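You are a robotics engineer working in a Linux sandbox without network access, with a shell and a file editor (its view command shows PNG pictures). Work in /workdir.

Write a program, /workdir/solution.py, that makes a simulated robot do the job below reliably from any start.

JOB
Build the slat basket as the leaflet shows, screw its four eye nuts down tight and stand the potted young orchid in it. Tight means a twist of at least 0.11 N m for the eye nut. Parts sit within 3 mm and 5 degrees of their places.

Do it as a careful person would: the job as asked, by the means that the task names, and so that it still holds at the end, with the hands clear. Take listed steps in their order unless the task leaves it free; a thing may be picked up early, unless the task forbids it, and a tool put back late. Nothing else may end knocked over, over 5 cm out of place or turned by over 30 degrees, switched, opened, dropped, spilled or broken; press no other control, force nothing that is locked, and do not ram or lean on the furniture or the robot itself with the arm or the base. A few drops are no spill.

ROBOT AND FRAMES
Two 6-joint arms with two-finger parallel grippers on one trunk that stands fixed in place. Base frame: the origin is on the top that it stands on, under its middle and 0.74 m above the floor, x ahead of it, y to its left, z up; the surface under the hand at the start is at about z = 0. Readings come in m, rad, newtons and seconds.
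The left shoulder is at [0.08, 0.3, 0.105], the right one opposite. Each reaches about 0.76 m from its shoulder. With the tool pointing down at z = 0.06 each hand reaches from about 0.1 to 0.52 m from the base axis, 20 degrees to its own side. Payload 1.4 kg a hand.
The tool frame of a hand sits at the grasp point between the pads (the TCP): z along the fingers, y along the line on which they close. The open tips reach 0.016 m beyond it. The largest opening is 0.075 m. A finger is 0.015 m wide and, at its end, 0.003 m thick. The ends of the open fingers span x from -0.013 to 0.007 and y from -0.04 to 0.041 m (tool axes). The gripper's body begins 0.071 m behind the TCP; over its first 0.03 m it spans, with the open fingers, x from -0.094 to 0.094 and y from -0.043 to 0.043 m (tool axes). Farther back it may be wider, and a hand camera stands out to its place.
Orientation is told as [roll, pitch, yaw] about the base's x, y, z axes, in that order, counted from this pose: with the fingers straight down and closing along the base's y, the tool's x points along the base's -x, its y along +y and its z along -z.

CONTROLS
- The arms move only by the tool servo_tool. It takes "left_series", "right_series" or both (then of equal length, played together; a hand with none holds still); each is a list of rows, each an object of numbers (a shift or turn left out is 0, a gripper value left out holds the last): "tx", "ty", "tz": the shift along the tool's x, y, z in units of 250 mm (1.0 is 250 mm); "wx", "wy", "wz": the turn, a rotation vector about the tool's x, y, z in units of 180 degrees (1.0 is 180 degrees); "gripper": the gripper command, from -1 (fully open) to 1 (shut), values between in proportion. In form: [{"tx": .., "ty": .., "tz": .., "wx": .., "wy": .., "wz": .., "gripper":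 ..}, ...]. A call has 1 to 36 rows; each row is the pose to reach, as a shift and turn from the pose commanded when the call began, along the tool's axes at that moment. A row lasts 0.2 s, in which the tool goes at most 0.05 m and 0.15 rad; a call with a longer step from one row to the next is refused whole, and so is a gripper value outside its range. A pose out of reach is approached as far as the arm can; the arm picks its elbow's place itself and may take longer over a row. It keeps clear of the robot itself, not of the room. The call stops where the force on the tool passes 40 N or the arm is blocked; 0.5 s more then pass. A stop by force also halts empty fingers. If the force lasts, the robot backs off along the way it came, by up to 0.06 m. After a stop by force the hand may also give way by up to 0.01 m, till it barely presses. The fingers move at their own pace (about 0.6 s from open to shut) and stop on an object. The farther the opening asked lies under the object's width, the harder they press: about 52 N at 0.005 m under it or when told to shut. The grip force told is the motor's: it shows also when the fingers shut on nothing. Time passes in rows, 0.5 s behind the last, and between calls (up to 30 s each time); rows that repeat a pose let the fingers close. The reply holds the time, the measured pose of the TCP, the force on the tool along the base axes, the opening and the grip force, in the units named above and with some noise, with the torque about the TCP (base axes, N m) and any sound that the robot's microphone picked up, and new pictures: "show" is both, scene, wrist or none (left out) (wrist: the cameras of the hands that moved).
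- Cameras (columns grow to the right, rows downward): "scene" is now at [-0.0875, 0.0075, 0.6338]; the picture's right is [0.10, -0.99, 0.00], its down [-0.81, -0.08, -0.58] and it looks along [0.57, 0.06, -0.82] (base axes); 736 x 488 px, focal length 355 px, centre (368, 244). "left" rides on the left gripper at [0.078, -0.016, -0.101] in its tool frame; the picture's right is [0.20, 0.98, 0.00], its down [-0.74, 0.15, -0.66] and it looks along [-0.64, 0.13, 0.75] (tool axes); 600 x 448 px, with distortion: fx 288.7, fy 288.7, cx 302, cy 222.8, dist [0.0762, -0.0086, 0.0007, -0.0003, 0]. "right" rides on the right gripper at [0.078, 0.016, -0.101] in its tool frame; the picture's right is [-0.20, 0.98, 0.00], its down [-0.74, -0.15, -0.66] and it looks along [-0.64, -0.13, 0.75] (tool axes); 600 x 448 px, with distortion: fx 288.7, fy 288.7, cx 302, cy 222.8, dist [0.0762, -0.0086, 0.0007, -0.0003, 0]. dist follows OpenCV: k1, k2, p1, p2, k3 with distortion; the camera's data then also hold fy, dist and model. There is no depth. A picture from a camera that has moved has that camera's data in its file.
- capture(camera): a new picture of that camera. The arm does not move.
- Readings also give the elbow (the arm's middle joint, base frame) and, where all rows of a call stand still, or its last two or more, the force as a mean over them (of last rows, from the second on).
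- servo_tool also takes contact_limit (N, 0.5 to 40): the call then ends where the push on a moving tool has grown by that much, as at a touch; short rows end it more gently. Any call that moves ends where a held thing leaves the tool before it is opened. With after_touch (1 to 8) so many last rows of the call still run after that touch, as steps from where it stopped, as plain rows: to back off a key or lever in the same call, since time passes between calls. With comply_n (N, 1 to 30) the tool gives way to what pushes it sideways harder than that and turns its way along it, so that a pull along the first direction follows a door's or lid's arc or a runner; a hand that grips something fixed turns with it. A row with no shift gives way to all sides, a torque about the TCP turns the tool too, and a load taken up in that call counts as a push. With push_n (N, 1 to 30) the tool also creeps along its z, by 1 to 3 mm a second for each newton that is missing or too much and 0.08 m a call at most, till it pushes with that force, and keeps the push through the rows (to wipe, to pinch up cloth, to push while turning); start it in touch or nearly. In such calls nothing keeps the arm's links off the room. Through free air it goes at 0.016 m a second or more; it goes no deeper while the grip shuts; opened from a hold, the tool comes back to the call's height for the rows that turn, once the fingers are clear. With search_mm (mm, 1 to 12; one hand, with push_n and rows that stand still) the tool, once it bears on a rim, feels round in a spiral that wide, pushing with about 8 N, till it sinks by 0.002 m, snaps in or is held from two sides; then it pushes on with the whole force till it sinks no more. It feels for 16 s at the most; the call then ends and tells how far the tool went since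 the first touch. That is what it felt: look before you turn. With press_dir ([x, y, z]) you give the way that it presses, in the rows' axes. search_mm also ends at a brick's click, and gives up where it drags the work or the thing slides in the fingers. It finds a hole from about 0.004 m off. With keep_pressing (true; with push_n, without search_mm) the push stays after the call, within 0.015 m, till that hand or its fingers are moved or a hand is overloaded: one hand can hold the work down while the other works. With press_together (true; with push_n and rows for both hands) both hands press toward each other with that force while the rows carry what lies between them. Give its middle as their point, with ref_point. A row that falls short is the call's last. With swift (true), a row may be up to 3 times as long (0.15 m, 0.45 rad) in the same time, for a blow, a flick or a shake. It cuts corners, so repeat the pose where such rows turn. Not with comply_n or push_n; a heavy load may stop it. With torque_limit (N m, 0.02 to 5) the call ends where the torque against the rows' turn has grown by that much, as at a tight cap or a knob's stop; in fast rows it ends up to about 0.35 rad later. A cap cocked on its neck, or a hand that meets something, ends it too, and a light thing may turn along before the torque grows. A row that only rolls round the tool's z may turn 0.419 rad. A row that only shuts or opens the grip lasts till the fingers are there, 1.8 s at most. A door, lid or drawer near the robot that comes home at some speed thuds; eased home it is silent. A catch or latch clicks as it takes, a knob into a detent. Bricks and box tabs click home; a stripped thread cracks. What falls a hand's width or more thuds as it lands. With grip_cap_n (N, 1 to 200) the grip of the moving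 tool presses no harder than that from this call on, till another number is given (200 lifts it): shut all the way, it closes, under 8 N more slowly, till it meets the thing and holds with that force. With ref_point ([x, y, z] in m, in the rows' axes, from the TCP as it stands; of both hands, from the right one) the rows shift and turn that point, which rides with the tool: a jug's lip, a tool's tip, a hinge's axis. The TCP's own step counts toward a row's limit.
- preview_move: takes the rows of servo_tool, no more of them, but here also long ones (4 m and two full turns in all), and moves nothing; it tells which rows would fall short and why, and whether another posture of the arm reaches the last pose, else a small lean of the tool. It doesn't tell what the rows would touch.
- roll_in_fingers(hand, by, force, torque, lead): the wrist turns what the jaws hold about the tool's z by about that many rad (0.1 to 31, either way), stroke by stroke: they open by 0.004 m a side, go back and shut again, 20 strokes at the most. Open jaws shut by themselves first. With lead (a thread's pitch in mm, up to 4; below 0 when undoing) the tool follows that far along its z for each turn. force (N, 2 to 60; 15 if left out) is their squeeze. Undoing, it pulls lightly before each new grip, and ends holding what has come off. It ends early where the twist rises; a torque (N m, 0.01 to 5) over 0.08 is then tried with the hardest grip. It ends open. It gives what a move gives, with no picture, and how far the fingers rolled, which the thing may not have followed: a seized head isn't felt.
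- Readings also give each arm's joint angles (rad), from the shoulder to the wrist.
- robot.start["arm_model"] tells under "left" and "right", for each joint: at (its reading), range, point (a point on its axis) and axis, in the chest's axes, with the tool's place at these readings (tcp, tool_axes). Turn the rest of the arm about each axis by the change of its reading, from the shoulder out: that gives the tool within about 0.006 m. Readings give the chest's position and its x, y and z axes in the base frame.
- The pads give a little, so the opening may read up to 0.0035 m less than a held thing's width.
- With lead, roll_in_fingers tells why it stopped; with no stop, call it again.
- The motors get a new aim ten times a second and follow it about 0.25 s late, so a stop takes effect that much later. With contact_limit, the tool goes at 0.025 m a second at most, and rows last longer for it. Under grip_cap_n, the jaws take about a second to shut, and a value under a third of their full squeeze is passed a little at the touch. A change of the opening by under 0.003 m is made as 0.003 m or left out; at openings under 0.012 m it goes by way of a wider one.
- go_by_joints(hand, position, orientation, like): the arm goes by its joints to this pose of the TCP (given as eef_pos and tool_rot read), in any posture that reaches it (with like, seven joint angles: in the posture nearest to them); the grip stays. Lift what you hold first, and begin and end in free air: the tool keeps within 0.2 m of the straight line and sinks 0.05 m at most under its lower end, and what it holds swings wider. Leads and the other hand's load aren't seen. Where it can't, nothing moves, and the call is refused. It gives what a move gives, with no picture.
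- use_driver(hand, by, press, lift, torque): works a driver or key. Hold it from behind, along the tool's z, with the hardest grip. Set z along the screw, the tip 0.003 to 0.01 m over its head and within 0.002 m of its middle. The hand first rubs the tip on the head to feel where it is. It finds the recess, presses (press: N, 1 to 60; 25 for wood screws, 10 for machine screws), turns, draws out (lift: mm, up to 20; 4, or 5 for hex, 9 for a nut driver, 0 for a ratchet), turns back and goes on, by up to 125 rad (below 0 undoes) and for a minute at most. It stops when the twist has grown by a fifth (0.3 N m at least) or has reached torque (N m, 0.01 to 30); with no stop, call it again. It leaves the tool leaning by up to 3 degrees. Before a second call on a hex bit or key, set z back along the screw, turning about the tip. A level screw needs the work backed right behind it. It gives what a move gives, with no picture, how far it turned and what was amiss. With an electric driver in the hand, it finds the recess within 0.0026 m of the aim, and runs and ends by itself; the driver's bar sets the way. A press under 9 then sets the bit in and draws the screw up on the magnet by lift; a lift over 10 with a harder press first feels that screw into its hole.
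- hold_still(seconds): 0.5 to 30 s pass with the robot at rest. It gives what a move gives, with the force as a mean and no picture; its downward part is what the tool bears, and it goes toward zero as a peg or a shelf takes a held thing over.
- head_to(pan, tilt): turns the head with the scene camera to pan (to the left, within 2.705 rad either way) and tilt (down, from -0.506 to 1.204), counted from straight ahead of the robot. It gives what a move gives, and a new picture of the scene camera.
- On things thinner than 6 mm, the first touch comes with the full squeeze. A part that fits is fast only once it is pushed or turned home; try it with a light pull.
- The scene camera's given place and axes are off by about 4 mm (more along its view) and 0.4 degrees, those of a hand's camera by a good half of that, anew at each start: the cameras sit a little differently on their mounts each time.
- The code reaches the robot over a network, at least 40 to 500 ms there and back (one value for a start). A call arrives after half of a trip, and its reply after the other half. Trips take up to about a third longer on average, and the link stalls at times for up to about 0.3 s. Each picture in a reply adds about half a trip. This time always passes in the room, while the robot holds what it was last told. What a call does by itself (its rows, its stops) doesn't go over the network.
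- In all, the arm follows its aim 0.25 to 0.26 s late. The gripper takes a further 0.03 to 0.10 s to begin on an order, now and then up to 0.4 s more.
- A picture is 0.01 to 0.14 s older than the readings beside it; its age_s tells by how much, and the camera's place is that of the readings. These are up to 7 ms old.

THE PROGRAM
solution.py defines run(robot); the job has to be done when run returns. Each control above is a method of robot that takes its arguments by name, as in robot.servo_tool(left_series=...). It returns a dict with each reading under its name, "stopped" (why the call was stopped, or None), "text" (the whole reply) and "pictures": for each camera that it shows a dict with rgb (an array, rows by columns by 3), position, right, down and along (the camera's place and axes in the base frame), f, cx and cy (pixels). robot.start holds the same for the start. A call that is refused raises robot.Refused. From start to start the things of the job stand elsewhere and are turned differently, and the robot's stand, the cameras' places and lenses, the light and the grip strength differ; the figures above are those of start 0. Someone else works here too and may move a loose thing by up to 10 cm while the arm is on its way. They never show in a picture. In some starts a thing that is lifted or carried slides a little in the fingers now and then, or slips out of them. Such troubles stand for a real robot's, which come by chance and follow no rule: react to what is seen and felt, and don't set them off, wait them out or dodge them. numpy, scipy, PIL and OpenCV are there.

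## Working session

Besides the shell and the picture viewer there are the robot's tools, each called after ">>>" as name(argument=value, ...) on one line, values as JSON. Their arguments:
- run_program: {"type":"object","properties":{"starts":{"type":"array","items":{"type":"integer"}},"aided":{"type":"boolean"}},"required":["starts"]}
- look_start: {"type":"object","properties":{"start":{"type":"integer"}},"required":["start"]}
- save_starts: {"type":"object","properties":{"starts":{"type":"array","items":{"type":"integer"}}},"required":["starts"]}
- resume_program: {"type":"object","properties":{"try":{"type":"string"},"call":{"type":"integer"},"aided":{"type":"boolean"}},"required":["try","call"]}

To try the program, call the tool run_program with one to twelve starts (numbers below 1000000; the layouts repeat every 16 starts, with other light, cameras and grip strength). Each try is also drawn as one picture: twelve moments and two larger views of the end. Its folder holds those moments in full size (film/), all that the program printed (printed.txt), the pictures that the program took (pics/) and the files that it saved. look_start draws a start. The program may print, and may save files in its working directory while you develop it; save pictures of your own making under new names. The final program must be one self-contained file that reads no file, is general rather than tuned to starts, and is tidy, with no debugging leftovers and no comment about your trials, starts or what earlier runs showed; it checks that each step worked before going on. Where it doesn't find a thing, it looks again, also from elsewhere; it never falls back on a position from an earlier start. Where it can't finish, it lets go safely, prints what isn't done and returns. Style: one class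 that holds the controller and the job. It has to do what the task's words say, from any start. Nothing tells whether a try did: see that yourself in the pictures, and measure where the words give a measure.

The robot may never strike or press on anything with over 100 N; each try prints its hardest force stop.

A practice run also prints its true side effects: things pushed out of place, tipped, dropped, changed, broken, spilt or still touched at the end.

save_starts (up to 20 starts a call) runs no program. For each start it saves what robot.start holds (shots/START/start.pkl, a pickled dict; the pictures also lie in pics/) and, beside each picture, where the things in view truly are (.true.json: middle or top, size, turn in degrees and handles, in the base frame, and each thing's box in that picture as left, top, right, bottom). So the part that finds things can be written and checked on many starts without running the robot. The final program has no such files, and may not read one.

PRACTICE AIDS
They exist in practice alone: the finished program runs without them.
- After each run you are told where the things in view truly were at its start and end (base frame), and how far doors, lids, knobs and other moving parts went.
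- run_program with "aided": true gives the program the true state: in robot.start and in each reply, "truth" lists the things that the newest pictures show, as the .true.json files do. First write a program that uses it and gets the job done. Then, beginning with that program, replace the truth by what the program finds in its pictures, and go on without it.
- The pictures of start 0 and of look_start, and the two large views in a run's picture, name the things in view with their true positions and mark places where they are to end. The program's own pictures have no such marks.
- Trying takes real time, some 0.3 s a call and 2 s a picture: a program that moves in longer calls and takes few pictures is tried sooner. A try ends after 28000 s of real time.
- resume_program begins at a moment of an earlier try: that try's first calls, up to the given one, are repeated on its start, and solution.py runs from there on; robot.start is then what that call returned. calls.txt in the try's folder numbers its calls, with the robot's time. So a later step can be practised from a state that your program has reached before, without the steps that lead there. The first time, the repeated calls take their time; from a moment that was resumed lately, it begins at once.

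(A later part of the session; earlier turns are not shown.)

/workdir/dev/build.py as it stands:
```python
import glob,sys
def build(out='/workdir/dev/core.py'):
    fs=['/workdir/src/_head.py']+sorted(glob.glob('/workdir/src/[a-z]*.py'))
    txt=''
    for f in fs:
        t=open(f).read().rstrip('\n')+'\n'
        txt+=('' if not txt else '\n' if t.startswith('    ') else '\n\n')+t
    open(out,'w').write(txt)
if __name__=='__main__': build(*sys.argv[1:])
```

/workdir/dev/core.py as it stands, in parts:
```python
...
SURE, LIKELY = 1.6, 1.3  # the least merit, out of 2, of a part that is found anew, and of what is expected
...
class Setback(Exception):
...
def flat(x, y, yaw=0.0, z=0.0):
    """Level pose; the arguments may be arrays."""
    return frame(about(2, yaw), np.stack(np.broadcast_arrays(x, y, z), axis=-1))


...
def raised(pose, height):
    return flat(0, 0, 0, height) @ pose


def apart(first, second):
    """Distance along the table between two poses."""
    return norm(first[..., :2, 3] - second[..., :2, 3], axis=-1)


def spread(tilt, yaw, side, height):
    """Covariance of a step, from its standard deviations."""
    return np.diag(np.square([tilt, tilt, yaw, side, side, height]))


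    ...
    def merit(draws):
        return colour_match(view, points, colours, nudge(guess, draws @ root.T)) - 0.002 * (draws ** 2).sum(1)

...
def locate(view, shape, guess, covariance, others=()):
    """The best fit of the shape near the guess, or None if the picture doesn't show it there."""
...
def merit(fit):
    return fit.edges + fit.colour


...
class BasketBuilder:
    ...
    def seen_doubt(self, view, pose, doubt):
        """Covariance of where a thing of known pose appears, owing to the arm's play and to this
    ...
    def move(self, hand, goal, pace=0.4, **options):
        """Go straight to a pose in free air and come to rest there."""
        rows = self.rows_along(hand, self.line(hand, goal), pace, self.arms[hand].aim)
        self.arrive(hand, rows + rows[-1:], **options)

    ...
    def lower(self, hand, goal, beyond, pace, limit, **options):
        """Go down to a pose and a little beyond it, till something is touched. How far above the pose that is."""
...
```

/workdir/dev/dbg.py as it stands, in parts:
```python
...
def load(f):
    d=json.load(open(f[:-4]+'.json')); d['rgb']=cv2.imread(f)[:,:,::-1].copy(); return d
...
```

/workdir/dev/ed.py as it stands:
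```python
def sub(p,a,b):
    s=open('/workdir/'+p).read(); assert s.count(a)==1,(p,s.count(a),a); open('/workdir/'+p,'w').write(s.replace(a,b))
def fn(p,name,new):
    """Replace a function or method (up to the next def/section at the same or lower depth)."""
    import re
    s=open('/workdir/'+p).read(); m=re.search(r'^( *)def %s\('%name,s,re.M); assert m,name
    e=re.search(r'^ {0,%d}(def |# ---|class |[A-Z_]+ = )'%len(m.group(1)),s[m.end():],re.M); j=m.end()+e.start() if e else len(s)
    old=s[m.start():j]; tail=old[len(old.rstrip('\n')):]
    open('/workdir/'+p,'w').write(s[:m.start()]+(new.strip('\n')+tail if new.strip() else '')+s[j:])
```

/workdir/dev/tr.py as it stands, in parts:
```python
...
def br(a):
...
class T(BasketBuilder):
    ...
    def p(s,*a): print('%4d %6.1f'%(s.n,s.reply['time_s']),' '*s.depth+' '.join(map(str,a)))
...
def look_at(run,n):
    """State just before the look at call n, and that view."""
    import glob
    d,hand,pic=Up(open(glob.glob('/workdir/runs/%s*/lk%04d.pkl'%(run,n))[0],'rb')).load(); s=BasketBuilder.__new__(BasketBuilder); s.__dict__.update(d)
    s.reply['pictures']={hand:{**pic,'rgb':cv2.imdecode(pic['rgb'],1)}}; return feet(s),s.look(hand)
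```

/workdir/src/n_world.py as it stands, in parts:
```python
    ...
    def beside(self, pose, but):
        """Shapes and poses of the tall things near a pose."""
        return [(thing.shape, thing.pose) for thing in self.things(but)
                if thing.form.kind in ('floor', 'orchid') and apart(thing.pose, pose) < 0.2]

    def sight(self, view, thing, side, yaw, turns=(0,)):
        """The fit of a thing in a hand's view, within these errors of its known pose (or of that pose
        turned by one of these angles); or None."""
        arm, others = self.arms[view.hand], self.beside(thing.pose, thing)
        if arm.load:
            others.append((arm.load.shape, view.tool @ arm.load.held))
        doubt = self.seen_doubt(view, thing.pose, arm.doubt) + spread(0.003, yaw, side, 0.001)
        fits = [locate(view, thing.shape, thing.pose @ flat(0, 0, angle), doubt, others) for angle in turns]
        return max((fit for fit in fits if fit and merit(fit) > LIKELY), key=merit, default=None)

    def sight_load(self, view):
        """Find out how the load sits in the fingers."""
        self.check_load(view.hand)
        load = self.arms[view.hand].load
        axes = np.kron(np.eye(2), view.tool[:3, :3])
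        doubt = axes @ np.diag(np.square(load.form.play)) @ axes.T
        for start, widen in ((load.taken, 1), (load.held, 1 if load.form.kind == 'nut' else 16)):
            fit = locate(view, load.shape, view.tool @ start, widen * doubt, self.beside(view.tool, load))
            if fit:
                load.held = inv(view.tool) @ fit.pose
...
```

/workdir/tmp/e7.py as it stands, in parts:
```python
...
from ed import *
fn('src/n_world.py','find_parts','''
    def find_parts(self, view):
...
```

```bash
cd /workdir; cat src/p_job.py
```

```text
    # ------------------------------------------------------------ picking up and putting down

    def take(self, hand, thing, grip):
        """Grip a thing and lift it a little. False if it doesn't lie as it was thought to."""
        form = thing.form
        hold, side, yaw = form.grips[grip], 0.009, 0.1
        self.travel(hand, raised(thing.pose @ hold, form.hovers[0]), form.opening, look=True)
        for hover in form.hovers[1:] + form.hovers[-1:] * 3:
            view, expected = self.look(hand), thing.pose
            fit = self.sight(view, thing, side, yaw)
            if not fit:
                self.arms[hand].shunned.append(thing.pose @ hold)
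                self.find_again(view, thing)
                return False
            thing.pose, side, yaw = fit.pose, 0.002, 0.03
            if self.turned_over(view, thing) or apart(fit.pose, expected) > 0.03:
                return False
            miss = offset(self.tool(hand), raised(thing.pose @ hold, hover))
            if norm(miss[3:]) < 0.01 and norm(miss[:3]) < 0.15:
                break
            self.move(hand, raised(thing.pose @ hold, hover), look=True)
        self.grasp(hand, thing, grip)
        self.move(hand, raised(thing.pose @ hold, min(form.hovers[0], 0.035)), look=True)
        self.sight_load(self.look(hand))
        return True

    def grasp(self, hand, thing, grip):
        """From just above a thing, grip it."""
        arm, form = self.arms[hand], thing.form
        goal = thing.pose @ form.grips[grip]
        self.move(hand, raised(goal, 0.013))
        self.settle(hand, raised(goal, 0.013), 0.0012, 2)
        gap = self.lower(hand, goal, 0.003, 0.05, 3) if form.touch else self.lower(hand, goal, 0, 0.12, 8)
        if gap > (0.006 if form.touch else 0.004):
            arm.shunned.append(goal)
            raise Setback(f'the fingers met something at the {form.kind}')
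        self.set_opening(hand, 0, grip_cap_n=form.squeeze)
        if form.width < 0.009 < self.opening(hand):  # the fingers have caught a nut's collar
            self.set_opening(hand, form.opening)
            self.glide(hand, raised(self.tool(hand), 0.004), 0.12)
            self.set_opening(hand, 0)
            thing.pose = raised(thing.pose, 0.004)
        self.forget(thing)
        arm.load, thing.grip = thing, grip
        thing.held = thing.taken = gripped(form, inv(self.tool(hand)) @ thing.pose)
        self.check_load(hand)

    def turned_over(self, view, thing):
        """Whether a nut's outline or a slat's holes show that it rests in another form than was
        thought; it is then noted so."""
        kind, foot, form = thing.form.kind, grounded(thing.pose @ inv(thing.form.rest)), thing.form
        if kind == 'nut':
            found = identify(view, FORMS[kind], foot)
            if found.merit > SURE:
                form, foot = found.form, found.pose @ inv(found.form.rest)
        elif 'slat' in kind and holes_show(view, thing.pose) is not None:
            form = FORMS[kind][int(holes_show(view, thing.pose) < 0.35)]
        if form is thing.form:
            return False
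        thing.form, thing.pose = form, foot @ form.rest
        return True

    def find_again(self, view, thing):
        """Look for a part, which isn't where it was expected, in the rest of the hand's view."""
        count = len(self.parts)
        if thing is not self.basket:
            self.forget(thing)
            self.hide_robot(view)
            self.find_parts(view)
        self.dismiss(thing)
        if thing is self.basket or len(self.parts) < count:
            raise Setback(f'the {thing.form.kind} is not where it was seen')

    def pick_up(self, choices):
        """Take up the easiest of the things that a function lists, and tell with which hand."""
        for _ in range(6):
            if not choices():
                raise Setback('a part is not to be found')
            hand, thing, grip = self.choose_grip(choices())
            if not self.arms[hand].calibrated:
                self.calibrate(hand)
            elif self.take(hand, thing, grip):
                return hand
        raise Setback('a part could not be picked up')

    def lay(self, hand, pose):
        """Set the load down on the table in this pose and let it go."""
        load = self.arms[hand].load
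        self.travel(hand, raised(pose @ inv(load.held), 0.03), look=True)
        self.sight_load(self.look(hand))
        goal = pose @ inv(load.held)
        self.move(hand, raised(goal, 0.01))
        if self.lower(hand, goal, 0.008, 0.05, 3) > 0.009:
            self.arms[hand].shunned.append(goal)
            raise Setback(f'something lies under the {load.form.kind}')
        self.let_go(hand, load.form.opening)

    def let_go(self, hand, opening):
        self.check_load(hand)
        self.set_opening(hand, opening)
        self.arms[hand].load = None

    def put_down(self, hand):
        """Put the load where it is out of the way and easy to go on with."""
        part = self.arms[hand].load
        form, foot, release = self.choose_spot(hand)
        self.lay(hand, release)
        part.form, part.pose = form, foot @ form.rest
        if part is not self.basket:
            self.parts.append(part)

    # ------------------------------------------------------------ the steps of the job

    def set_up_floor(self):
        """Clear a site that both arms reach and stand the basket's floor on it."""
        basket = self.basket
        if self.site is None:
            self.chosen_site = self.choose_site()
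        turned = abs(wrap(yaw_of(self.site) - yaw_of(basket.pose), np.pi))
        if self.in_the_way(self.site):
            self.put_down(self.pick_up(lambda: self.in_the_way(self.site)))
        elif apart(self.site, basket.pose) < 0.012 and turned < 0.15:
            self.sited = True
        else:
            hand = self.pick_up(lambda: [basket])
            way = self.choose_way(hand, 'floor')
            if not way:
                return self.put_down(hand)
            self.lay(hand, self.site @ way[1])
            basket.pose = self.site @ way[1]
            for arm in self.arms.values():
                arm.calibrated = False
            self.calibrate(hand)

    def add(self, kind):
        """Bring a part into the basket, or a step nearer to that."""
        def choices():
            hindrances = self.in_the_way(self.site) if 'slat' in kind and self.idle < PATIENCE / 3 else []
            return hindrances or [part for part in self.parts if part.form.kind == kind]

        hand = self.pick_up(choices)
        way = self.choose_way(hand, kind)
        if not way:
            return self.put_down(hand)
        {'nut': self.mount_nut, 'orchid': self.stand_orchid}.get(kind, self.thread_slat)(hand, *way)

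    def note(self, kind, count=1):
        """Note that the basket has gained a part, or lost one."""
        self.unused[kind] -= count
        self.basket.shape = basket_shape(self.basket.seats, self.basket.nuts)

    def sight_basket(self, view, doubt):
        """The basket's pose as a hand's view shows it, likely within this distance of its known one."""
        fit = self.sight(view, self.basket, doubt, 10 * doubt)
        if not fit or merit(fit) < LIKELY + 0.2:
            fit = max(filter(None, (fit, self.sight(view, self.basket, 0.015, 0.2))), key=merit, default=None)
        if not fit:
            raise Setback('the basket is not where it was seen')
        self.basket.pose = grounded(fit.pose)
        return fit.pose

    def compare(self, hand, doubt=0.002):
        """Find the load and the basket in the hand's view. Tells the basket's pose as seen, and the load's in its frame."""
        view = self.look(hand)
        self.sight_load(view)
        basket = self.sight_basket(view, doubt)
        return basket, inv(basket) @ view.tool @ self.arms[hand].load.held

    def bring_over(self, hand, pose, within=0.002):
        """Carry the load to a pose in the basket's frame, and tell the basket's pose as seen from there."""
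        load = self.arms[hand].load
        self.travel(hand, self.basket.pose @ raised(pose, 0.004) @ inv(load.held), look=True)
        for doubt in (0.006, 0.002, 0.002):
            basket, found = self.compare(hand, doubt)
            miss = offset(found, pose)
            if norm(miss[3:5]) < within and norm(miss[:3]) < 0.03:
                break
            self.move(hand, basket @ pose @ inv(load.held), look=True)
        return basket

    def onto_rods(self, hand, pose, holes, entered, tries):
        """Lower the load, which has holes in its underside, onto the rods' tips until they have entered
        to under a height. Its pose (in the basket's frame) has these holes on the table. Each new try
        makes up for the misses so far and goes a little to another side. Tells the basket's pose, or
        None if they don't enter."""
        arm, bias = self.arms[hand], np.zeros(2)
        basket = self.bring_over(hand, raised(pose, ROD_TOP + 0.007))
        for attempt in range(tries):
            aside = bias + 0.0006 * np.sqrt(max(attempt - 1, 0)) * about(2, 2.4 * attempt)[:2, 0]
            goal = basket @ flat(*aside) @ pose @ inv(arm.load.held)
            self.settle(hand, raised(goal, ROD_TOP + 0.003), 0.0005, 3)
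            self.press(hand, raised(goal, ROD_TOP - 0.009))
            basket, found = self.compare(hand)
            misses = place(found, holes) - place(pose, holes)
            if misses[:, 2].max() < entered and norm(misses[:, :2], axis=1).max() < 0.0025:
                return basket
            bias = np.clip((bias + aside - misses[:, :2].mean(0)) / 2, -0.002, 0.002)
            self.glide(hand, raised(self.tool(hand), ROD_TOP + 0.005 - misses[:, 2].min()), 0.2)
        return None

    def thread_slat(self, hand, seat, pose):
        """Slide the held slat down two rods into its seat."""
        load, holes = self.arms[hand].load, np.array([(-SPAN, 0, -LAYER), (SPAN, 0, -LAYER)]) / 2
        basket = self.onto_rods(hand, raised(pose, LAYER / 2 - pose[2, 3]), holes, ROD_TOP - 0.004, 8)
        if basket is None:
            raise Setback('the slat does not go onto the rods')
        gap = self.lower(hand, basket @ pose @ inv(load.held), 0, 0.2, 10)
        if gap > 0.004:
            raise Setback('the slat sticks on the rods')
        self.let_go(hand, 0.03)
        self.basket.seats.append(seat)
        self.note(load.form.kind)

    def mount_nut(self, hand, rod, pose):
        """Set the held nut on a rod's tip and screw it down."""
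        pose = grounded(pose)
        for _ in range(3):
            self.gauge(hand, flat(-0.018 * np.sign(pose[0, 3]), 0, 0, STACK_TOP) @ pose)
            if self.onto_rods(hand, pose, np.zeros((1, 3)), ROD_TOP - 0.001, 3) is not None:
                self.basket.nuts.append(rod)
                self.note('nut')
                return self.screw(hand, 0.0)
        raise Setback('the nut does not go onto its rod')

    def gauge(self, hand, pose):
        """Stand the held nut on a top slat. A picture tells only on which ray it lies; its height there tells where."""
        arm, nut = self.arms[hand], self.arms[hand].load
        basket = self.bring_over(hand, raised(pose, 0.014), 0.004)
        self.press(hand, basket @ raised(pose, -0.008) @ inv(nut.held))
        basket, found = self.compare(hand)
        eye = place(found @ inv(nut.held), arm.mount[:3, 3])
        ray = found[:3, 3] - eye
        if abs(found[2, 3] - STACK_TOP) < 0.007:
            nut.held = nut.taken = nut.held @ inv(found) @ frame(found[:3, :3], eye + ray * (STACK_TOP - eye[2]) / ray[2])
        self.glide(hand, raised(self.tool(hand), 0.014), 0.2)

    def screw(self, hand, angle):
        """Turn the held nut, which is this far into a half turn, down until it is tight. While it turns
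        the hand bears on it, slanting toward the basket's middle, or the basket would turn along."""
        arm, nut = self.arms[hand], self.arms[hand].load
        axis = self.tool(hand) @ nut.held
        axis = flat(*axis[:2, 3], yaw_of(axis) + angle, axis[2, 3])
        wanted = PUSH * (UP - 0.15 * unit((self.basket.pose - axis)[:3, 3] * [1, 1, 0]))
        sinks = np.array([-0.005 * UP, 0 * UP])  # of the aim: a fixed part, and one that turns with the hand
        arm.load, self.basket.loose, stops = None, True, 0

        def sweep(end, step=1.0, sunk=False):
            angles = np.linspace(angle, end, 2 + int(abs(end - angle) / step))
            shifts = frame(EYE, sunk * (sinks[0] + about(2, -angles) @ sinks[1]))
            tools = shifts @ axis @ flat(0, 0, -angles) @ inv(nut.held)
            return list(forward(arm, self.motor_angles(hand, inverse(arm, tools)[0]))[0])

        def bear(end, step=1.0, **limit):
            """Turn on to an angle with the aim sunk, and learn from the force how to sink it. Tells the twist."""
            nonlocal angle
            rows = sweep(end, step, True)
            if self.servo(hand, [arm.aim] + rows + rows[-1:], 0, swift=True, **limit):
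                angle, miss = end, np.clip((self.reply[hand + '_force'] - wanted) / STIFFNESS, -0.003, 0.003) / 2
                sinks[:] = np.clip(sinks + [miss, about(2, angle) @ miss], (-0.005, -0.005, -0.011), 0.005)
            else:
                angle += wrap(yaw_of(axis) - yaw_of(self.tool(hand) @ nut.held) - angle)
                sinks[:] *= 1 if self.twisted() else 0.7
            if abs(self.opening(hand) - nut.form.width) > 0.002:
                raise Setback('the fingers missed the eye of the nut')
            return self.reply[hand + '_wrist_torque'][2]

        def lean():
            for _ in range(3):
                bear(angle)
                if norm(self.reply[hand + '_force'] - wanted) < 0.25 * PUSH:
                    return

        def wring():
            """Turn on in small steps. Tells the twist that is reached, as a mean of two readings."""
            lean()
            twists = [bear(angle + 0.11, 0.04)]
            while len(twists) < 2 or len(twists) < 4 and np.mean(twists[-2:]) < TIGHT:
                twists.append(bear(angle + 0.11, 0.04))
            return np.mean(sorted(twists)[-2:])

        for _ in range(24):
            lean()
            bear(np.pi, 0.25, torque_limit=SEATED)
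            stops = stops + 1 if self.twisted() else 0
            tight = stops > 0 and wring() > SEATED / stops
            if tight or angle > np.pi - 0.3:
                self.servo(hand, sweep(angle) + ([] if tight else sweep(angle - np.pi, 0.42)), 0.038, after=1, swift=True)
                angle -= np.pi
            if tight:
                self.basket.loose = False
                return
        raise Setback('the nut does not come tight')

    def twisted(self):
        """Whether the last move was ended by its limit on the torque."""
        return 'torque' in (self.reply['stopped'] or '')

    def resume_nut(self):
        """Grip the last nut, which was let go before it was tight, and go on screwing it down."""
        basket, form = self.basket, FORMS['nut'][0]
        ways = np.array([poses for _, poses in ways_in('nut', [], set(range(4)) - {basket.nuts[-1]})])
        costs = [self.way_costs(hand, form.holds[:1], basket.pose @ ways, 0.038, self.field(self.parts))[0] for hand in HANDS]
        side, way = np.unravel_index(np.argmin(costs), np.shape(costs))
        hand, start = HANDS[side], raised(ways[way, 1], -0.005)
        self.calibrate(hand)
        self.travel(hand, raised(basket.pose @ start @ form.grips[0], 0.03), 0.038, look=True)
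        view = self.look(hand)
        start = self.sight_basket(view, 0.006) @ start
        fits = [locate(view, form.shape, start @ flat(0, 0, -angle), spread(0.02, 0.15, 0.001, 0.002))
                for angle in np.arange(12) * np.pi / 12]
        fit = max(filter(None, fits), key=merit, default=None)
        if not fit or merit(fit) < (SURE + LIKELY) / 2:
            basket.nuts, basket.loose = basket.nuts[:-1], False
            self.note('nut', -1)
            raise Setback('the nut has come off its rod')
        angle = (yaw_of(start) - yaw_of(fit.pose)) % np.pi
        pose = flat(*fit.pose[:2, 3], yaw_of(start) - angle, fit.pose[2, 3])
        self.grasp(hand, SimpleNamespace(form=form, shape=form.shape, pose=pose), 0)
        self.screw(hand, angle)

    def stand_orchid(self, hand, _, pose):
        """Lower the held pot onto the middle of the basket's floor. It counts as a loose part until it is seen there."""
        pot = self.arms[hand].load
        basket = self.bring_over(hand, raised(pose, 0.1))
        self.move(hand, basket @ raised(pose, 0.012) @ inv(pot.held), look=True)
        basket, _ = self.compare(hand)
        goal = basket @ pose @ inv(pot.held)
        self.settle(hand, raised(goal, 0.005), 0.0006, 3)
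        if self.lower(hand, goal, 0.005, 0.04, 3) > 0.005:
            raise Setback('something lies under the orchid')
        self.let_go(hand, 0.068)
        pot.pose = basket @ pose
        self.parts.append(pot)
        self.move(hand, raised(goal, 0.03), look=True)
        view = self.look(hand)
        basket = self.sight_basket(view, 0.002)
        fit = locate(view, pot.shape, basket @ pose, spread(0.004, 0.001, 0.003, 0.0005), [(self.basket.shape, basket)])
        if fit and norm(place(inv(basket), fit.pose[:3, 3])[:2]) < 0.0018 + 0.0003 * self.idle:
            self.note('orchid')

    # ------------------------------------------------------------ the whole job

    def next_step(self):
        """What has to be done next, as a method with its arguments."""
        if not self.sited:
            return self.set_up_floor,
        if self.basket.loose:
            return self.resume_nut,
        if len(self.basket.seats) < 8:
            return self.add, layer_kind(len(self.basket.seats) // 2)
        return self.add, 'nut' if self.unused['nut'] else 'orchid'

    def empty_hands(self):
        for hand, arm in self.arms.items():
            if arm.load:
                self.put_down(hand)
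            elif self.opening(hand) < FLOOR.opening:
                self.set_opening(hand, FLOOR.opening)

    def finish(self):
        """Let go of everything and take the arms out of the way."""
        self.empty_hands()
        for hand in HANDS:
            self.park(hand)

    def attempt(self, action, *arguments):
        """Do something, and tell whether it went well."""
        try:
            action(*arguments)
        except (Setback, self.robot.Refused, ValueError, cv2.error) as trouble:
            print(f'Setback: {trouble}.')
            return False
        return True

    def undone(self):
        """What is left to do, in words."""
        return [f'{count} x {kind} to put in' for kind, count in self.unused.items() if count] + [
            'a nut to screw tight'] * self.basket.loose

    def build(self):
        """Take step after step, and look round anew after each setback."""
        well = False
        while self.undone() and self.idle < PATIENCE:
            before = self.sited, self.undone()
            well = (well or self.attempt(self.empty_hands) and self.attempt(self.survey)) and self.attempt(*self.next_step())
            self.idle = self.idle + 1 if before == (self.sited, self.undone()) else 0
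        if not any(self.attempt(self.finish) for _ in range(3)):
            for hand in HANDS:
                self.attempt(self.set_opening, hand, WIDEST)
        print(f"Not done: {', '.join(self.undone())}." if self.undone() else 'The basket is built and the orchid stands in it.')


def run(robot):
    BasketBuilder(robot).build()
```

```bash
cd /workdir; cat dev/ed.py; cat tmp/lg; W=230 tmp/lg 038_start41 455 470 all | cut -c1-260; nproc
```

```text
def sub(p,a,b):
    s=open('/workdir/'+p).read(); assert s.count(a)==1,(p,s.count(a),a); open('/workdir/'+p,'w').write(s.replace(a,b))
def fn(p,name,new):
    """Replace a function or method (up to the next def/section at the same or lower depth)."""
    import re
    s=open('/workdir/'+p).read(); m=re.search(r'^( *)def %s\('%name,s,re.M); assert m,name
    e=re.search(r'^ {0,%d}(def |# ---|class |[A-Z_]+ = )'%len(m.group(1)),s[m.end():],re.M); j=m.end()+e.start() if e else len(s)
    old=s[m.start():j]; tail=old[len(old.rstrip('\n')):]
    open('/workdir/'+p,'w').write(s[:m.start()]+(new.strip('\n')+tail if new.strip() else '')+s[j:])
#!/bin/bash
# lg run from to [all]
f=$(ls -d /workdir/runs/$1*)/out.txt
awk -v a=$2 -v b=$3 '$1+0>=a && $1+0<=b' $f | grep -v -e '> park' -e 'turned_over' | if [ -z "$4" ]; then grep -v '^ *[0-9]* *[0-9.]*  *\. '; else cat; fi | cut -c1-${W:-210}
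 455 1187.2    . L 3  (323.4,198.6,30.7 y55 t20) F [0.4, -0.7, -1.0] Tz 0.02 w 0.0245 
 455 1187.2    > lower left (324.6,197.9,22.2 y56 t20) 0.0080 0.0500 3
 456 1189.5     . L 8 {'contact_limit': 3} (326.8,197.6,20.2 y56 t20) F [0.0, 0.2, 1.2] Tz 0.01 w 0.0244 ["stopped in row 8 (left hand): the force on the tool changed by as much as was asked; the commanded pose now lies on the row
 456 1189.5    < lower -0.0019 cpu 0.0
 457 1191.1    . L 3  (326.8,197.7,20.3 y56 t20) F [0.3, 0.5, -0.3] Tz -0.01 w 0.0454 
 457 1191.1 > add nut
 457 1191.1  > choose_grip [nut~(324.4,178.8,10.1 y176 t77)]
 457 1191.1  < choose_grip [left nut~(324.4,178.8,10.1 y176 t77) 1] cpu 0.0
 457 1191.1  > take left nut~(324.4,178.8,10.1 y176 t77) 1
 458 1198.3   . L 32  (325.0,204.3,48.1 y-93 t33) F [-0.1, 0.7, 0.0] Tz 0.04 w 0.0454 
 458 1198.3   sight nut n113 e0.81 c0.98 s11.3(320.2,180.6,7.6 y161 t77) moved [-4.2  1.8 -2.5] TRUE d(-1.0,-0.6) z6.0 yaw161 tilt103
 459 1202.0   . L 6  (330.0,204.3,47.6 y-109 t33) F [0.0, 0.0, 0.7] Tz 0.0 w 0.0454 
 459 1202.0   sight nut n113 e0.86 c0.98 s0.4(318.8,179.3,7.4 y160 t77) moved [-1.4 -1.2 -0.2] TRUE d(-2.3,-1.8) z6.0 yaw161 tilt103
 459 1202.0   > grasp left nut~(318.8,179.3,7.4 y160 t77) 1
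 460 1204.4    . L 2  (327.0,202.5,30.4 y-110 t33) F [-1.8, -0.5, 0.5] Tz 0.04 w 0.0454 
 460 1204.4    > lower left (327.3,203.2,16.3 y-109 t33) 0.0030 0.0500 3
 461 1206.6     . L 8 {'contact_limit': 3} (327.1,202.6,19.6 y-109 t33) F [-1.0, 0.0, 1.0] Tz 0.02 w 0.0454 ["stopped in row 7 (left hand): the force on the tool changed by as much as was asked; the commanded pose now lies on the 
 462 1207.9     . L 3 {'contact_limit': 3} (327.4,201.6,19.7 y-109 t33) F [1.3, 0.2, 0.3] Tz -0.01 w 0.0454 ["stopped in row 3 (left hand): the force on the tool changed by as much as was asked; the commanded pose now lies on the 
 462 1207.9    < lower 0.0034 cpu 0.0
 463 1209.5    . L 3 {'grip_cap_n': 200} (327.7,202.5,19.5 y-110 t33) F [0.4, -0.3, -1.7] Tz 0.0 w 0.0253 
 464 1210.9   . L 3  (326.9,204.3,45.0 y-110 t32) F [0.0, -0.4, -0.6] Tz -0.03 w 0.0253 
 464 1210.9   sight_load True [ 0.2 -0.6 -0.4] [-0.1 -0.8 -1.6]
 464 1210.9  < take True cpu 3.1
 464 1210.9  > choose_way left nut
 464 1210.9  > put_down left
 464 1210.9   > choose_spot left
 464 1210.9   < choose_spot [nut (218.0,-360.1,0.0 y13 t0) (218.0,-360.1,2.5 y13 t17)] cpu 0.2
 464 1210.9   > lay left (218.0,-360.1,2.5 y13 t17)
 465 1217.8    . L 33  (223.3,-346.3,211.3 y105 t67) F [-0.8, 3.6, -2.2] Tz 0.02 w 0.0253 ['left hand out of reach, approached as far as the arm can: row 27 (row 27: the arm would meet the other arm; short by 0.009 m and 0.017 rad
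 465 1217.8    !! Setback the arm was stopped on its way
 465 1217.8 > put_down left
 465 1217.8  > choose_spot left
 465 1217.8  < choose_spot [nut (252.3,-331.6,0.0 y33 t0) (252.3,-331.6,2.5 y33 t17)] cpu 0.1
 465 1217.8  > lay left (252.3,-331.6,2.5 y33 t17)
 466 1220.0   . L 5  (251.7,-325.3,57.5 y121 t53) F [-0.2, -3.6, -0.9] Tz 0.01 w 0.0253 
 466 1220.0   sight_load True [-0.2  0.1 -0.3] [-0.1 -0.1  0.2]
 467 1222.1   . L 3  (247.2,-322.5,35.7 y122 t52) F [1.1, -3.0, -0.6] Tz 0.01 w 0.0253 
 467 1222.1   > lower left (248.0,-323.6,27.1 y122 t52) 0.0080 0.0500 3
 468 1224.6    . L 8 {'contact_limit': 3} (248.2,-324.5,24.7 y122 t53) F [0.3, 0.5, 0.4] Tz -0.02 w 0.0253 ["stopped in row 8 (left hand): the force on the tool changed by as much as was asked; the commanded pose now lies on the r
 468 1224.6   < lower -0.0024 cpu 0.0
 469 1226.2   . L 3  (247.2,-323.7,22.8 y122 t53) F [-0.5, -0.7, 0.3] Tz 0.04 w 0.0453 
 469 1226.2 > survey
 470 1231.6   . L 23  (307.3,301.5,493.3 y-178 t86) F [-0.4, -0.3, -0.6] Tz 0.02 w 0.0453 
2
```

```bash
cd /workdir; W=230 tmp/lg 038_start42 530 560 | cut -c1-240; echo; W=230 tmp/lg 038_start45 532 575 | cut -c1-240
```

```text
 538 1400.5 > add orchid
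 538 1400.5  > choose_grip [orchid(385.7,-517.6,0.0 y-0 t0)]
 538 1400.5  < choose_grip [right orchid(385.7,-517.6,0.0 y-0 t0) 45] cpu 0.1
 538 1400.5  > take right orchid(385.7,-517.6,0.0 y-0 t0) 45
 539 1405.4   sight orchid None moved [0. 0. 0.] TRUE d(6.7,-12.6) z60.0 yaw-162 tilt0
 539 1405.4   parts [] missing [1, 0, 0, 0]
 539 1405.4   !! Setback the orchid is not where it was seen
 539 1405.4 > survey
 541 1410.7  > find_basket view
 541 1410.7  < find_basket True cpu 0.4
 541 1410.7  parts ['orchid(384.7,-516.5,0.0 y0 t0)1.89'] missing [0, 0, 0, 0]
 541 1410.7 > add orchid
 541 1410.7  > choose_grip [orchid(384.7,-516.5,0.0 y0 t0)]
 541 1410.7  < choose_grip [right orchid(384.7,-516.5,0.0 y0 t0) 41] cpu 0.1
 541 1410.7  > take right orchid(384.7,-516.5,0.0 y0 t0) 41
 542 1416.4   sight orchid n47 e0.68 c0.86 s5.6(370.4,-507.4,1.5 y-0 t0) moved [-14.2   9.2   1.5] TRUE d(-8.6,-2.4) z60.0 yaw-162 tilt0
 543 1418.2   sight orchid n108 e0.73 c0.90 s37.8(369.7,-508.2,1.6 y0 t2) moved [-0.7 -0.9  0.1] TRUE d(-9.3,-3.2) z60.0 yaw-162 tilt0
 543 1418.2   > grasp right orchid(369.7,-508.2,1.6 y0 t2) 41
 544 1419.9    > lower right (368.8,-503.3,68.7 y121 t29) 0 0.1200 8
 545 1421.2    < lower -0.0001 cpu 0.0
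 547 1425.0   sight_load True [ 0.1 -0.2 -0. ] [ 1.9  0.4 -0.2]
 547 1425.0  < take True cpu 1.2
 547 1425.0  > choose_way right orchid
 547 1425.0  < choose_way [None (-0.0,0.0,30.0 y60 t0)] cpu 0.0
 547 1425.0  > stand_orchid right None (-0.0,0.0,30.0 y60 t0)
 548 1430.6   > compare right 0.0060
 548 1430.6    sight_load True [-0.1  0.3  0. ] [ 0.1 -0.1  0.3]
 548 1430.6    sight floor n172 e0.85 c0.87 s0.5(215.7,-87.0,-0.0 y62 t0) moved [ 3.3  2.7 -0. ] TRUE d(5.7,1.0) z49.0 yaw61 tilt0
 548 1430.6   < compare [(215.7,-87.0,-0.0 y62 t0) (-6.3,2.6,131.9 y59 t1)] cpu 1.3
 549 1433.1   > compare right 0.0020
 549 1433.1    sight_load True [ 0.  0. -0.] [-0.  -0.   0.1]
 549 1433.1    sight floor n168 e0.84 c0.89 s0.2(216.1,-87.6,-0.1 y61 t0) moved [ 0.4 -0.5 -0.1] TRUE d(6.1,0.4) z49.0 yaw61 tilt0
 549 1433.1   < compare [(216.1,-87.6,-0.1 y61 t0) (-2.2,1.3,128.6 y60 t1)] cpu 0.9
 550 1435.2   > compare right 0.0020
 550 1435.2    sight_load True [ 0.1 -0.  -0. ] [ 0.  -0.  -0.1]
 550 1435.2    sight floor n168 e0.87 c0.89 s0.1(216.2,-87.4,-0.1 y61 t0) moved [ 0.1  0.2 -0.1] TRUE d(6.2,0.6) z49.0 yaw61 tilt0
 550 1435.2   < compare [(216.2,-87.4,-0.1 y61 t0) (-1.4,0.4,128.7 y60 t1)] cpu 0.7
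 551 1437.8   > compare right
 551 1437.8    sight_load True [ 0.2 -1.4 -0. ] [-0.6  0.  -1.5]
 551 1437.8    sight floor n222 e0.73 c0.86 s4.6(213.8,-88.4,1.1 y61 t0) moved [-2.4 -1.   1.1] TRUE d(3.8,-0.4) z49.0 yaw61 tilt0
 551 1437.8   < compare [(213.8,-88.4,1.1 y61 t0) (1.0,-1.8,41.7 y60 t1)] cpu 1.4
 552 1440.3   > lower right (214.0,-89.6,96.9 y-119 t27) 0.0050 0.0400 3
 554 1443.0   < lower 0.0023 cpu 0.0
 556 1445.8   sight floor n212 e0.76 c0.92 s2.1(212.6,-87.8,0.8 y61 t0) moved [-1.2  0.6  0.8] TRUE d(2.6,0.2) z49.0 yaw61 tilt0
 556 1445.8 > add orchid
 556 1445.8  > choose_grip [orchid(213.7,-88.6,31.1 y121 t0)]
 556 1445.8  < choose_grip [right orchid(213.7,-88.6,31.1 y121 t0) 46] cpu 0.0
 556 1445.8  > take right orchid(213.7,-88.6,31.1 y121 t0) 46
 557 1449.9   sight orchid n68 e0.87 c0.91 s4.6(216.3,-86.5,33.2 y122 t1) moved [2.6 2.1 2.2] TRUE d(4.3,-0.5) z90.0 yaw-40 tilt0
 558 1452.2   sight orchid n82 e0.89 c0.80 s0.9(215.9,-87.0,33.3 y122 t1) moved [-0.5 -0.5  0.1] TRUE d(3.9,-1.0) z90.0 yaw-40 tilt0
 558 1452.2   > grasp right orchid(215.9,-87.0,33.3 y122 t1) 46
 559 1453.8    > lower right (217.1,-91.4,101.2 y-73 t19) 0 0.1200 8
 560 1455.2    < lower 0.0008 cpu 0.0

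 539 1425.5 > add orchid
 539 1425.5  > choose_grip [orchid(162.3,-218.2,0.0 y-0 t0)]
 539 1425.5  < choose_grip [left orchid(162.3,-218.2,0.0 y-0 t0) 110] cpu 0.1
 539 1425.5  > take left orchid(162.3,-218.2,0.0 y-0 t0) 110
 540 1429.4   sight orchid None moved [0. 0. 0.] TRUE d(7.3,-3.2) z60.0 yaw84 tilt0
 540 1429.4   parts [] missing [1, 0, 0, 0]
 540 1429.4   !! Setback the orchid is not where it was seen
 540 1429.4 > survey
 542 1437.4  > find_basket view
 542 1437.4  < find_basket True cpu 0.4
 542 1437.4  parts ['orchid(162.3,-218.2,0.0 y-0 t0)1.77'] missing [0, 0, 0, 0]
 542 1437.4 > add orchid
 542 1437.4  > choose_grip [orchid(162.3,-218.2,0.0 y-0 t0)]
 542 1437.4  < choose_grip [left orchid(162.3,-218.2,0.0 y-0 t0) 98] cpu 0.1
 542 1437.4  > take left orchid(162.3,-218.2,0.0 y-0 t0) 98
 543 1444.5   sight orchid n58 e0.59 c0.88 s24.6(163.6,-211.6,6.6 y1 t0) moved [1.2 6.6 6.6] TRUE d(8.6,3.4) z60.0 yaw84 tilt0
 544 1446.7   sight orchid n110 e0.92 c0.95 s11.3(164.2,-210.4,10.6 y0 t1) moved [0.6 1.2 4. ] TRUE d(9.2,4.6) z60.0 yaw84 tilt0
 544 1446.7   > grasp left orchid(164.2,-210.4,10.6 y0 t1) 98
 546 1449.7    > lower left (166.3,-205.7,76.9 y60 t41) 0 0.1200 8
 547 1451.2    < lower 0.0001 cpu 0.0
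 550 1457.6   !! Setback the orchid is not in the fingers
 550 1457.6 > survey
 552 1463.9  > find_basket view
 552 1463.9  < find_basket True cpu 0.5
 552 1463.9  parts ['orchid(161.0,-211.9,0.0 y0 t0)1.76'] missing [0, 0, 0, 0]
 552 1463.9 > add orchid
 552 1463.9  > choose_grip [orchid(161.0,-211.9,0.0 y0 t0)]
 552 1463.9  < choose_grip [left orchid(161.0,-211.9,0.0 y0 t0) 101] cpu 0.1
 552 1463.9  > take left orchid(161.0,-211.9,0.0 y0 t0) 101
 553 1471.1   sight orchid n55 e0.58 c0.86 s24.5(162.8,-206.2,6.6 y1 t0) moved [1.8 5.7 6.6] TRUE d(8.8,2.8) z60.0 yaw88 tilt0
 554 1473.2   sight orchid n109 e0.87 c0.98 s12.9(162.5,-204.3,10.5 y0 t1) moved [-0.3  2.   3.8] TRUE d(8.5,4.7) z60.0 yaw88 tilt0
 554 1473.2   > grasp left orchid(162.5,-204.3,10.5 y0 t1) 101
 555 1475.1    > lower left (163.7,-199.3,76.8 y75 t41) 0 0.1200 8
 556 1476.7    < lower 0.0029 cpu 0.0
 558 1480.8   sight_load True [-0.5 -1.1  0. ] [-0.7 -0.9  1.2]
 558 1480.8  < take True cpu 1.0
 558 1480.8  > choose_way left orchid
 558 1480.8  > put_down left
 558 1480.8   > choose_spot left
 558 1480.8   < choose_spot [orchid (337.1,-135.5,0.0 y14 t0) (337.1,-135.5,0.0 y14 t0)] cpu 0.4
 558 1480.8   > lay left (337.1,-135.5,0.0 y14 t0)
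 559 1484.0    sight_load True [ 0.5  1.3 -0. ] [ 0.4 -0.  -0.2]
 560 1486.0    > lower left (338.1,-131.2,69.8 y89 t41) 0.0080 0.0500 3
 562 1489.1    < lower 0.0054 cpu 0.0
 563 1490.8 > add orchid
 563 1490.8  > choose_grip [orchid(337.1,-135.5,0.0 y14 t0)]
 563 1490.8  < choose_grip [left orchid(337.1,-135.5,0.0 y14 t0) 41] cpu 0.0
 563 1490.8  > take left orchid(337.1,-135.5,0.0 y14 t0) 41
 564 1494.1   sight orchid n65 e0.92 c0.92 s32.9(334.7,-133.8,7.6 y14 t0) moved [-2.3  1.7  7.6] TRUE d(5.7,7.2) z60.0 yaw102 tilt0
 565 1496.3   sight orchid n114 e0.95 c0.94 s0.2(334.6,-133.9,7.8 y14 t1) moved [-0.1 -0.1  0.2] TRUE d(5.6,7.1) z60.0 yaw102 tilt0
 565 1496.3   > grasp left orchid(334.6,-133.9,7.8 y14 t1) 41
 567 1499.3    > lower left (331.6,-130.3,75.0 y134 t29) 0 0.1200 8
 568 1500.9    < lower -0.0017 cpu 0.0
 570 1505.1   sight_load True [-0.2  1.   0. ] [ 0.2 -0.6  0.8]
 570 1505.1  < take True cpu 1.0
 570 1505.1  > choose_way left orchid
 570 1505.1  < choose_way [None (0.0,0.0,30.0 y-120 t0)] cpu 0.0
 570 1505.1  > stand_orchid left None (0.0,0.0,30.0 y-120 t0)
 571 1508.8   > compare left 0.0060
 571 1508.8    sight_load True [-0.   0.6 -0. ] [0.4 0.1 0.4]
 571 1508.8    sight floor n193 e0.74 c0.85 s1.6(208.3,80.0,0.7 y114 t0) moved [3.3 6.3 0.7] TRUE d(7.3,7.0) z49.0 yaw-66 tilt0
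 571 1508.8   < compare [(208.3,80.0,0.7 y114 t0) (-0.4,4.6,127.0 y-120 t1)] cpu 1.1
 572 1511.3   > compare left 0.0020
 572 1511.3    sight_load True [-0.1 -0.4  0. ] [ 0.1  0.1 -0.7]
 572 1511.3    sight floor n191 e0.80 c0.84 s0.4(208.1,80.4,0.6 y114 t0) moved [-0.2  0.3  0.6] TRUE d(7.1,7.4) z49.0 yaw-66 tilt0
 572 1511.3   < compare [(208.1,80.4,0.6 y114 t0) (3.2,-0.9,126.6 y-120 t0)] cpu 0.8
 573 1513.6   > compare left 0.0020
 573 1513.6    sight_load True [-0.  -0.1  0. ] [-0.   0.  -0.1]
 573 1513.6    sight floor n188 e0.78 c0.84 s0.4(208.2,80.1,0.4 y114 t0) moved [ 0.  -0.3  0.4] TRUE d(7.2,7.1) z49.0 yaw-66 tilt0
 573 1513.6   < compare [(208.2,80.1,0.4 y114 t0) (1.5,-1.3,128.0 y-120 t0)] cpu 0.7
 574 1516.6   > compare left
 574 1516.6    sight_load True [-0.1 -1.7  0. ] [-0.8 -0.1 -1.6]
 574 1516.6    sight floor n241 e0.64 c0.86 s1.7(206.3,79.1,0.9 y114 t0) moved [-1.9 -1.   0.9] TRUE d(5.3,6.1) z49.0 yaw-66 tilt0
 574 1516.6   < compare [(206.3,79.1,0.9 y114 t0) (1.8,0.9,43.5 y-120 t1)] cpu 0.7
 575 1518.6   > lower left (205.9,82.6,95.0 y113 t27) 0.0050 0.0400 3
```

```bash
cd /workdir; cat > tmp/e1.py <<'E'
import sys; sys.path.insert(0,'dev')
from ed import *
sub('src/p_job.py','''        self.move(hand, raised(goal, 0.01))
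        if self.lower(hand, goal, 0.008, 0.05, 3) > 0.009:''','''        self.move(hand, raised(goal, 0.017))
        if self.lower(hand, goal, 0.008, 0.05, 3) > 0.012 + 0.002 * self.idle:''')
fn('src/n_world.py','sight','''
    def sight(self, view, thing, side, yaw, turns=(0,)):
        """The fit of a thing in a hand's view, within these errors of its known pose (or of that pose
        turned by one of these angles); or None. Away from the basket the arm is less sure of the table's height."""
        arm, others = self.arms[view.hand], self.beside(thing.pose, thing)
        if arm.load:
            others.append((arm.load.shape, view.tool @ arm.load.held))

        def best_fit(tilt, height):
            doubt = self.seen_doubt(view, thing.pose, arm.doubt) + spread(tilt, yaw, side, height)
            fits = [locate(view, thing.shape, thing.pose @ flat(0, 0, angle), doubt, others) for angle in turns]
            return max((fit for fit in fits if fit and merit(fit) > LIKELY), key=merit, default=None)

        fit = best_fit(0.003, 0.001)
        if thing is self.basket or fit and fit.edges > 0.85:
            return fit
        other = best_fit(0.015, 0.006)
        return other if other and (not fit or merit(other) > merit(fit) + 0.04) else fit
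''')
E
python3 tmp/e1.py && python3 dev/build.py && cat > tmp/t1.py <<'E'
import sys; sys.path.insert(0,'/workdir/dev')
from tr import *
for run,n in (('038_start42',539),('038_start45',540),('038_start45',543),('038_start43',96),('038_start40',147),('038_start41',458)):
    try: s,v=look_at(run,n)
    except Exception as e: print(run,n,e); continue
    th=min(s.parts,key=lambda p:apart(p.pose,v.tool))
    fit=s.sight(v,th,0.009,0.1); print(run,n,br(th),br(fit))
E
python3 tmp/t1.py; cat tmp/mk.sh
```

```text
038_start42 539 orchid(385.7,-517.6,0.0 y-0 t0) None
038_start45 540 orchid(162.3,-218.2,0.0 y-0 t0) n60 e0.90 c0.90 s6.8(164.3,-209.5,12.0 y0 t1)
038_start45 543 orchid(162.3,-218.2,0.0 y-0 t0) n61 e0.93 c0.91 s6.6(163.8,-210.9,11.1 y0 t1)
038_start43 96 pale slat(219.7,-210.5,7.5 y90 t0) n93 e0.92 c1.00 s19.7(220.8,-220.7,14.7 y91 t4)
038_start40 147 pale slat(150.6,-193.9,7.5 y86 t0) n93 e1.00 c0.99 s7.8(153.6,-205.2,18.6 y86 t2)
038_start41 458 nut~(324.4,178.8,10.1 y176 t77) n113 e0.81 c0.98 s11.3(320.2,180.6,7.6 y161 t77)
cd /workdir/dev; python3 build.py; (timeout 570 python3 ../tmp/mock.py 0 1 2 3 4 5 6 7 > ../tmp/m1.txt 2>&1 ) & timeout 560 python3 ../tmp/mock.py 8 9 10 11 12 13 14 15 > ../tmp/m2.txt 2>&1; wait; grep -v "basket is built" ../tmp/m1.txt ../tmp/m2.txt -h | uniq | sed -E 's/ v\([^)]*\)/v/g; s/ [LR]:[a-z][0-4]\.[0-9]v?//g; s/ [LR]:n~(6|7|12|13)\.[0-9]\*?v//g; s/ CROWD6@[0-9/]*v?//g' | cut -c1-320
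```

```bash
cd /workdir; time bash tmp/mk.sh; cat tmp/mock.py | head -120
```

```text
0 cpu 12 sim 546 calls 255 pics 103 site(0.23,0.12,0;2.6s) R:p8.6*v L:n~14.0*v L:n~14.9*v
1 cpu 10 sim 506 calls 239 pics 97 site(0.20,0.09,105;1.7s) L:n~11.5v L:n~16.3*v
2 cpu 12 sim 578 calls 261 pics 106 site(0.22,-0.09,75;2.1s)
3 cpu 12 sim 584 calls 261 pics 106 site(0.22,-0.03,90;2.8s) R:n~14.0*v
4 cpu 14 sim 558 calls 256 pics 103 site(0.23,0.00,90;4.3s) R:n~14.5*v
5 cpu 13 sim 549 calls 256 pics 103 site(0.20,-0.09,60;2.9s) R:p9.0*v
6 cpu 14 sim 607 calls 271 pics 106 site(0.25,0.12,0;2.9s) R:p6.3v R:p7.4*v R:n~9.1v R:n~22.1* CROWD8@16/18v
7 cpu 15 sim 610 calls 284 pics 112 site(0.28,0.12,135;2.6s) R:p6.2v R:p6.3*v
8 cpu 11 sim 557 calls 252 pics 103 site(0.22,-0.06,60;2.5s) L:n~9.4v
9 cpu 13 sim 642 calls 291 pics 115 site(0.23,-0.12,75;1.7s) L:d6.9v L:d7.0v
10 cpu 11 sim 530 calls 245 pics 100 site(0.22,-0.09,60;2.3s) R:n~16.2*v
11 cpu 13 sim 542 calls 257 pics 103 site(0.25,-0.03,105;2.2s) L:d9.2*v
12 cpu 13 sim 599 calls 265 pics 106 site(0.22,0.06,120;2.8s)
13 cpu 14 sim 568 calls 266 pics 106 site(0.22,-0.03,90;3.0s) L:d6.5*v L:n~10.5v
14 cpu 13 sim 616 calls 271 pics 109 site(0.22,0.06,120;1.7s) R:n~14.6*v
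15 cpu 11 sim 541 calls 249 pics 100 site(0.23,0.03,75;2.1s) R:n~8.1v R:n~14.8*v L:n~17.5*v
import sys; sys.path.insert(0,'/workdir/tmp')
from det import *
from dbg import load
import core
class R:
    class Refused(Exception): pass
class M(BasketBuilder):
    t=0; calls=0; pics=0; verbose=False
    def __init__(s,n):
        d=sorted(glob.glob('/workdir/runs/0[23]?_start%d'%(n+16)))[0]; r=Fake(d,n+16); r.Refused=R.Refused
        s.cmd={}; s.w={h:0.075 for h in HANDS}; s.pic=load([f for f in sorted(glob.glob(d+'/pics/*_scene.png')) if '/000' not in f][0]); s.logs=[]; s.worst=0
        super().__init__(r); s.cmd={h:s.arms[h].aim for h in HANDS}; s.n=n
    def read_pose(s,h): return s.cmd[h] if h in s.cmd else super().read_pose(h)
    def opening(s,h): return s.arms[h].load.form.width if s.arms[h].load else s.w[h]
    def call(s,control,**kw):
        s.calls+=1; s.pics+=kw.get('show')=='wrist'
        if control=='head_to': return {'pictures':{'scene':s.pic}}
        for h in HANDS:
            if h+'_series' in kw:
                last=np.eye(4); rows=kw[h+'_series']; assert len(rows)<=36
                for r in rows:
                    T=frame(turn(np.pi*np.array([r['wx'],r['wy'],r['wz']])),0.25*np.array([r['tx'],r['ty'],r['tz']])); e=offset(last,T); last=T
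                    k=3 if kw.get('swift') else 1
                    assert norm(e[3:])<=0.05*k and norm(e[:3])<=(0.419 if 'push_n' in kw else 0.15*k),(e,kw.keys())
                    m=inverse(s.arms[h],s.cmd[h]@T)[1]
                    if m<0.0: s.logs.append('LIMIT%.2f'%m)
                    if 'gripper' in r: s.w[h]=(1-r['gripper'])*0.0375
                s.cmd[h]=s.cmd[h]@T; s.t+=0.2*len(rows)+0.8
        tight='push_n' in kw and 'torque_limit' not in kw
        s.strokes=getattr(s,'strokes',0)+('torque_limit' in kw)
        s.reply={'stopped':'x' if 'torque_limit' in kw and s.strokes%13==0 else None,'text':'','left_wrist_torque':[0,0,0.3*tight],'right_wrist_torque':[0,0,0.3*tight]}; return s.reply
    def look(s,h): return SimpleNamespace(hand=h,tool=s.tool(h))
    def sight(s,v,thing,*a): return SimpleNamespace(pose=thing.pose,edges=1,colour=1)
    def sight_load(s,v): return True
    def learn_errors(s,v,f): s.arms[v.hand].sightings.append(0)
    def search(s,view):
        for t in truth(s.n):
            k=next((k for k in COUNTS if k in t["name"]),None)
            if k and s.missing(k) and all(norm(p.pose[:2,3]-t["centre"][:2])>0.035 for p in s.parts): f=FORMS[k][int(k=='nut')]; s.parts.append(SimpleNamespace(form=f,shape=f.shape,pose=flat(*t["centre"][:2],np.radians(t["yaw"]))@f.rest)); s.logs.append("found "+k)
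    def survey(s):
        f='/workdir/tmp/surv%d.pkl'%s.n
        if s.basket.pose is not None: raise RuntimeError('second survey '+' '.join(s.logs))
        if os.path.exists(f):
            for h in HANDS: s.park(h)
            s.basket.pose,P,s.fixtures=pickle.load(open(f,'rb')); s.parts=[SimpleNamespace(form=FORMS[k][i],shape=FORMS[k][i].shape,pose=p) for k,i,p in P]
        else:
            super().survey(); pickle.dump((s.basket.pose,[(p.form.kind,[f is p.form for f in FORMS[p.form.kind]].index(True),p.pose) for p in s.parts],s.fixtures),open(f,'wb'))
        for k in COUNTS:
            if s.missing(k): s.logs.append('missing '+k)
    def arrive(s,h,rows,**kw):
        if 'after' in kw and s.basket.pose is not None:
            a=inverse(s.arms[h],np.array(rows))[0]; c=s.crowding(h,a,s.opening(h),s.field(),s.arms[h].load)
            if c[2:].max(initial=0)>6: s.logs.append('CROWD%.0f@%d/%d'%(c[2:].max(),c[2:].argmax()+2,len(c))); s.verbose and print(h,[(tuple((r[:3,3]*1000).round().astype(int).tolist()),int(k)) for r,k in zip(rows,c)],[(p.form.kind,(p.pose[:2,3]*1000).round()) for p in s.things()])
        super().arrive(h,rows,**kw)
    def choose_grip(s,things):
        h,t,g=super().choose_grip(things); c=s.grip_costs(t.form,t.pose[None],s.field(s.things(but=t)))[HANDS.index(h),0,g]
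        if s.arms[h].calibrated: s.logs.append('%s:%s%s%.1f'%(h[0].upper(),t.form.kind[0],'~' if t.form.becomes else '',c)+('' if t.form.fit[g] else '*'))
        return h,t,g
    def put_down(s,h):
        p=s.arms[h].load; super().put_down(h); s.logs.append('v(%.2f,%.2f)'%tuple(p.pose[:2,3]))
    def choose_site(s):
        t0=time.time(); S=super().choose_site(); s.logs.append('site(%.2f,%.2f,%.0f;%.1fs)'%(*S[:2,3],np.degrees(yaw_of(S)),time.time()-t0)); return S
    def onto_rods(s,h,pose,holes,entered,tries): return super().onto_rods(h,pose,holes,0.09,tries)
    def turned_over(s,v,t): return False
    def screw(s,h,a): s.arms[h].load=None; s.w[h]=0.038
    def stand_orchid(s,*a):
        old=core.locate; core.locate=lambda v,sh,g,*a:SimpleNamespace(pose=g)
        try: super().stand_orchid(*a)
        finally: core.locate=old
if __name__=='__main__':
  for n in map(int,sys.argv[1:]):
    t0=time.time(); s=M(n)
    try: s.build()
    except RuntimeError as e: print('FAIL')
    print(n,'cpu %.0f sim %.0f calls %d pics %d'%(time.time()-t0,s.t,s.calls,s.pics),' '.join(s.logs))
real	1m42.085s
user	2m56.724s
sys	0m17.508s
```

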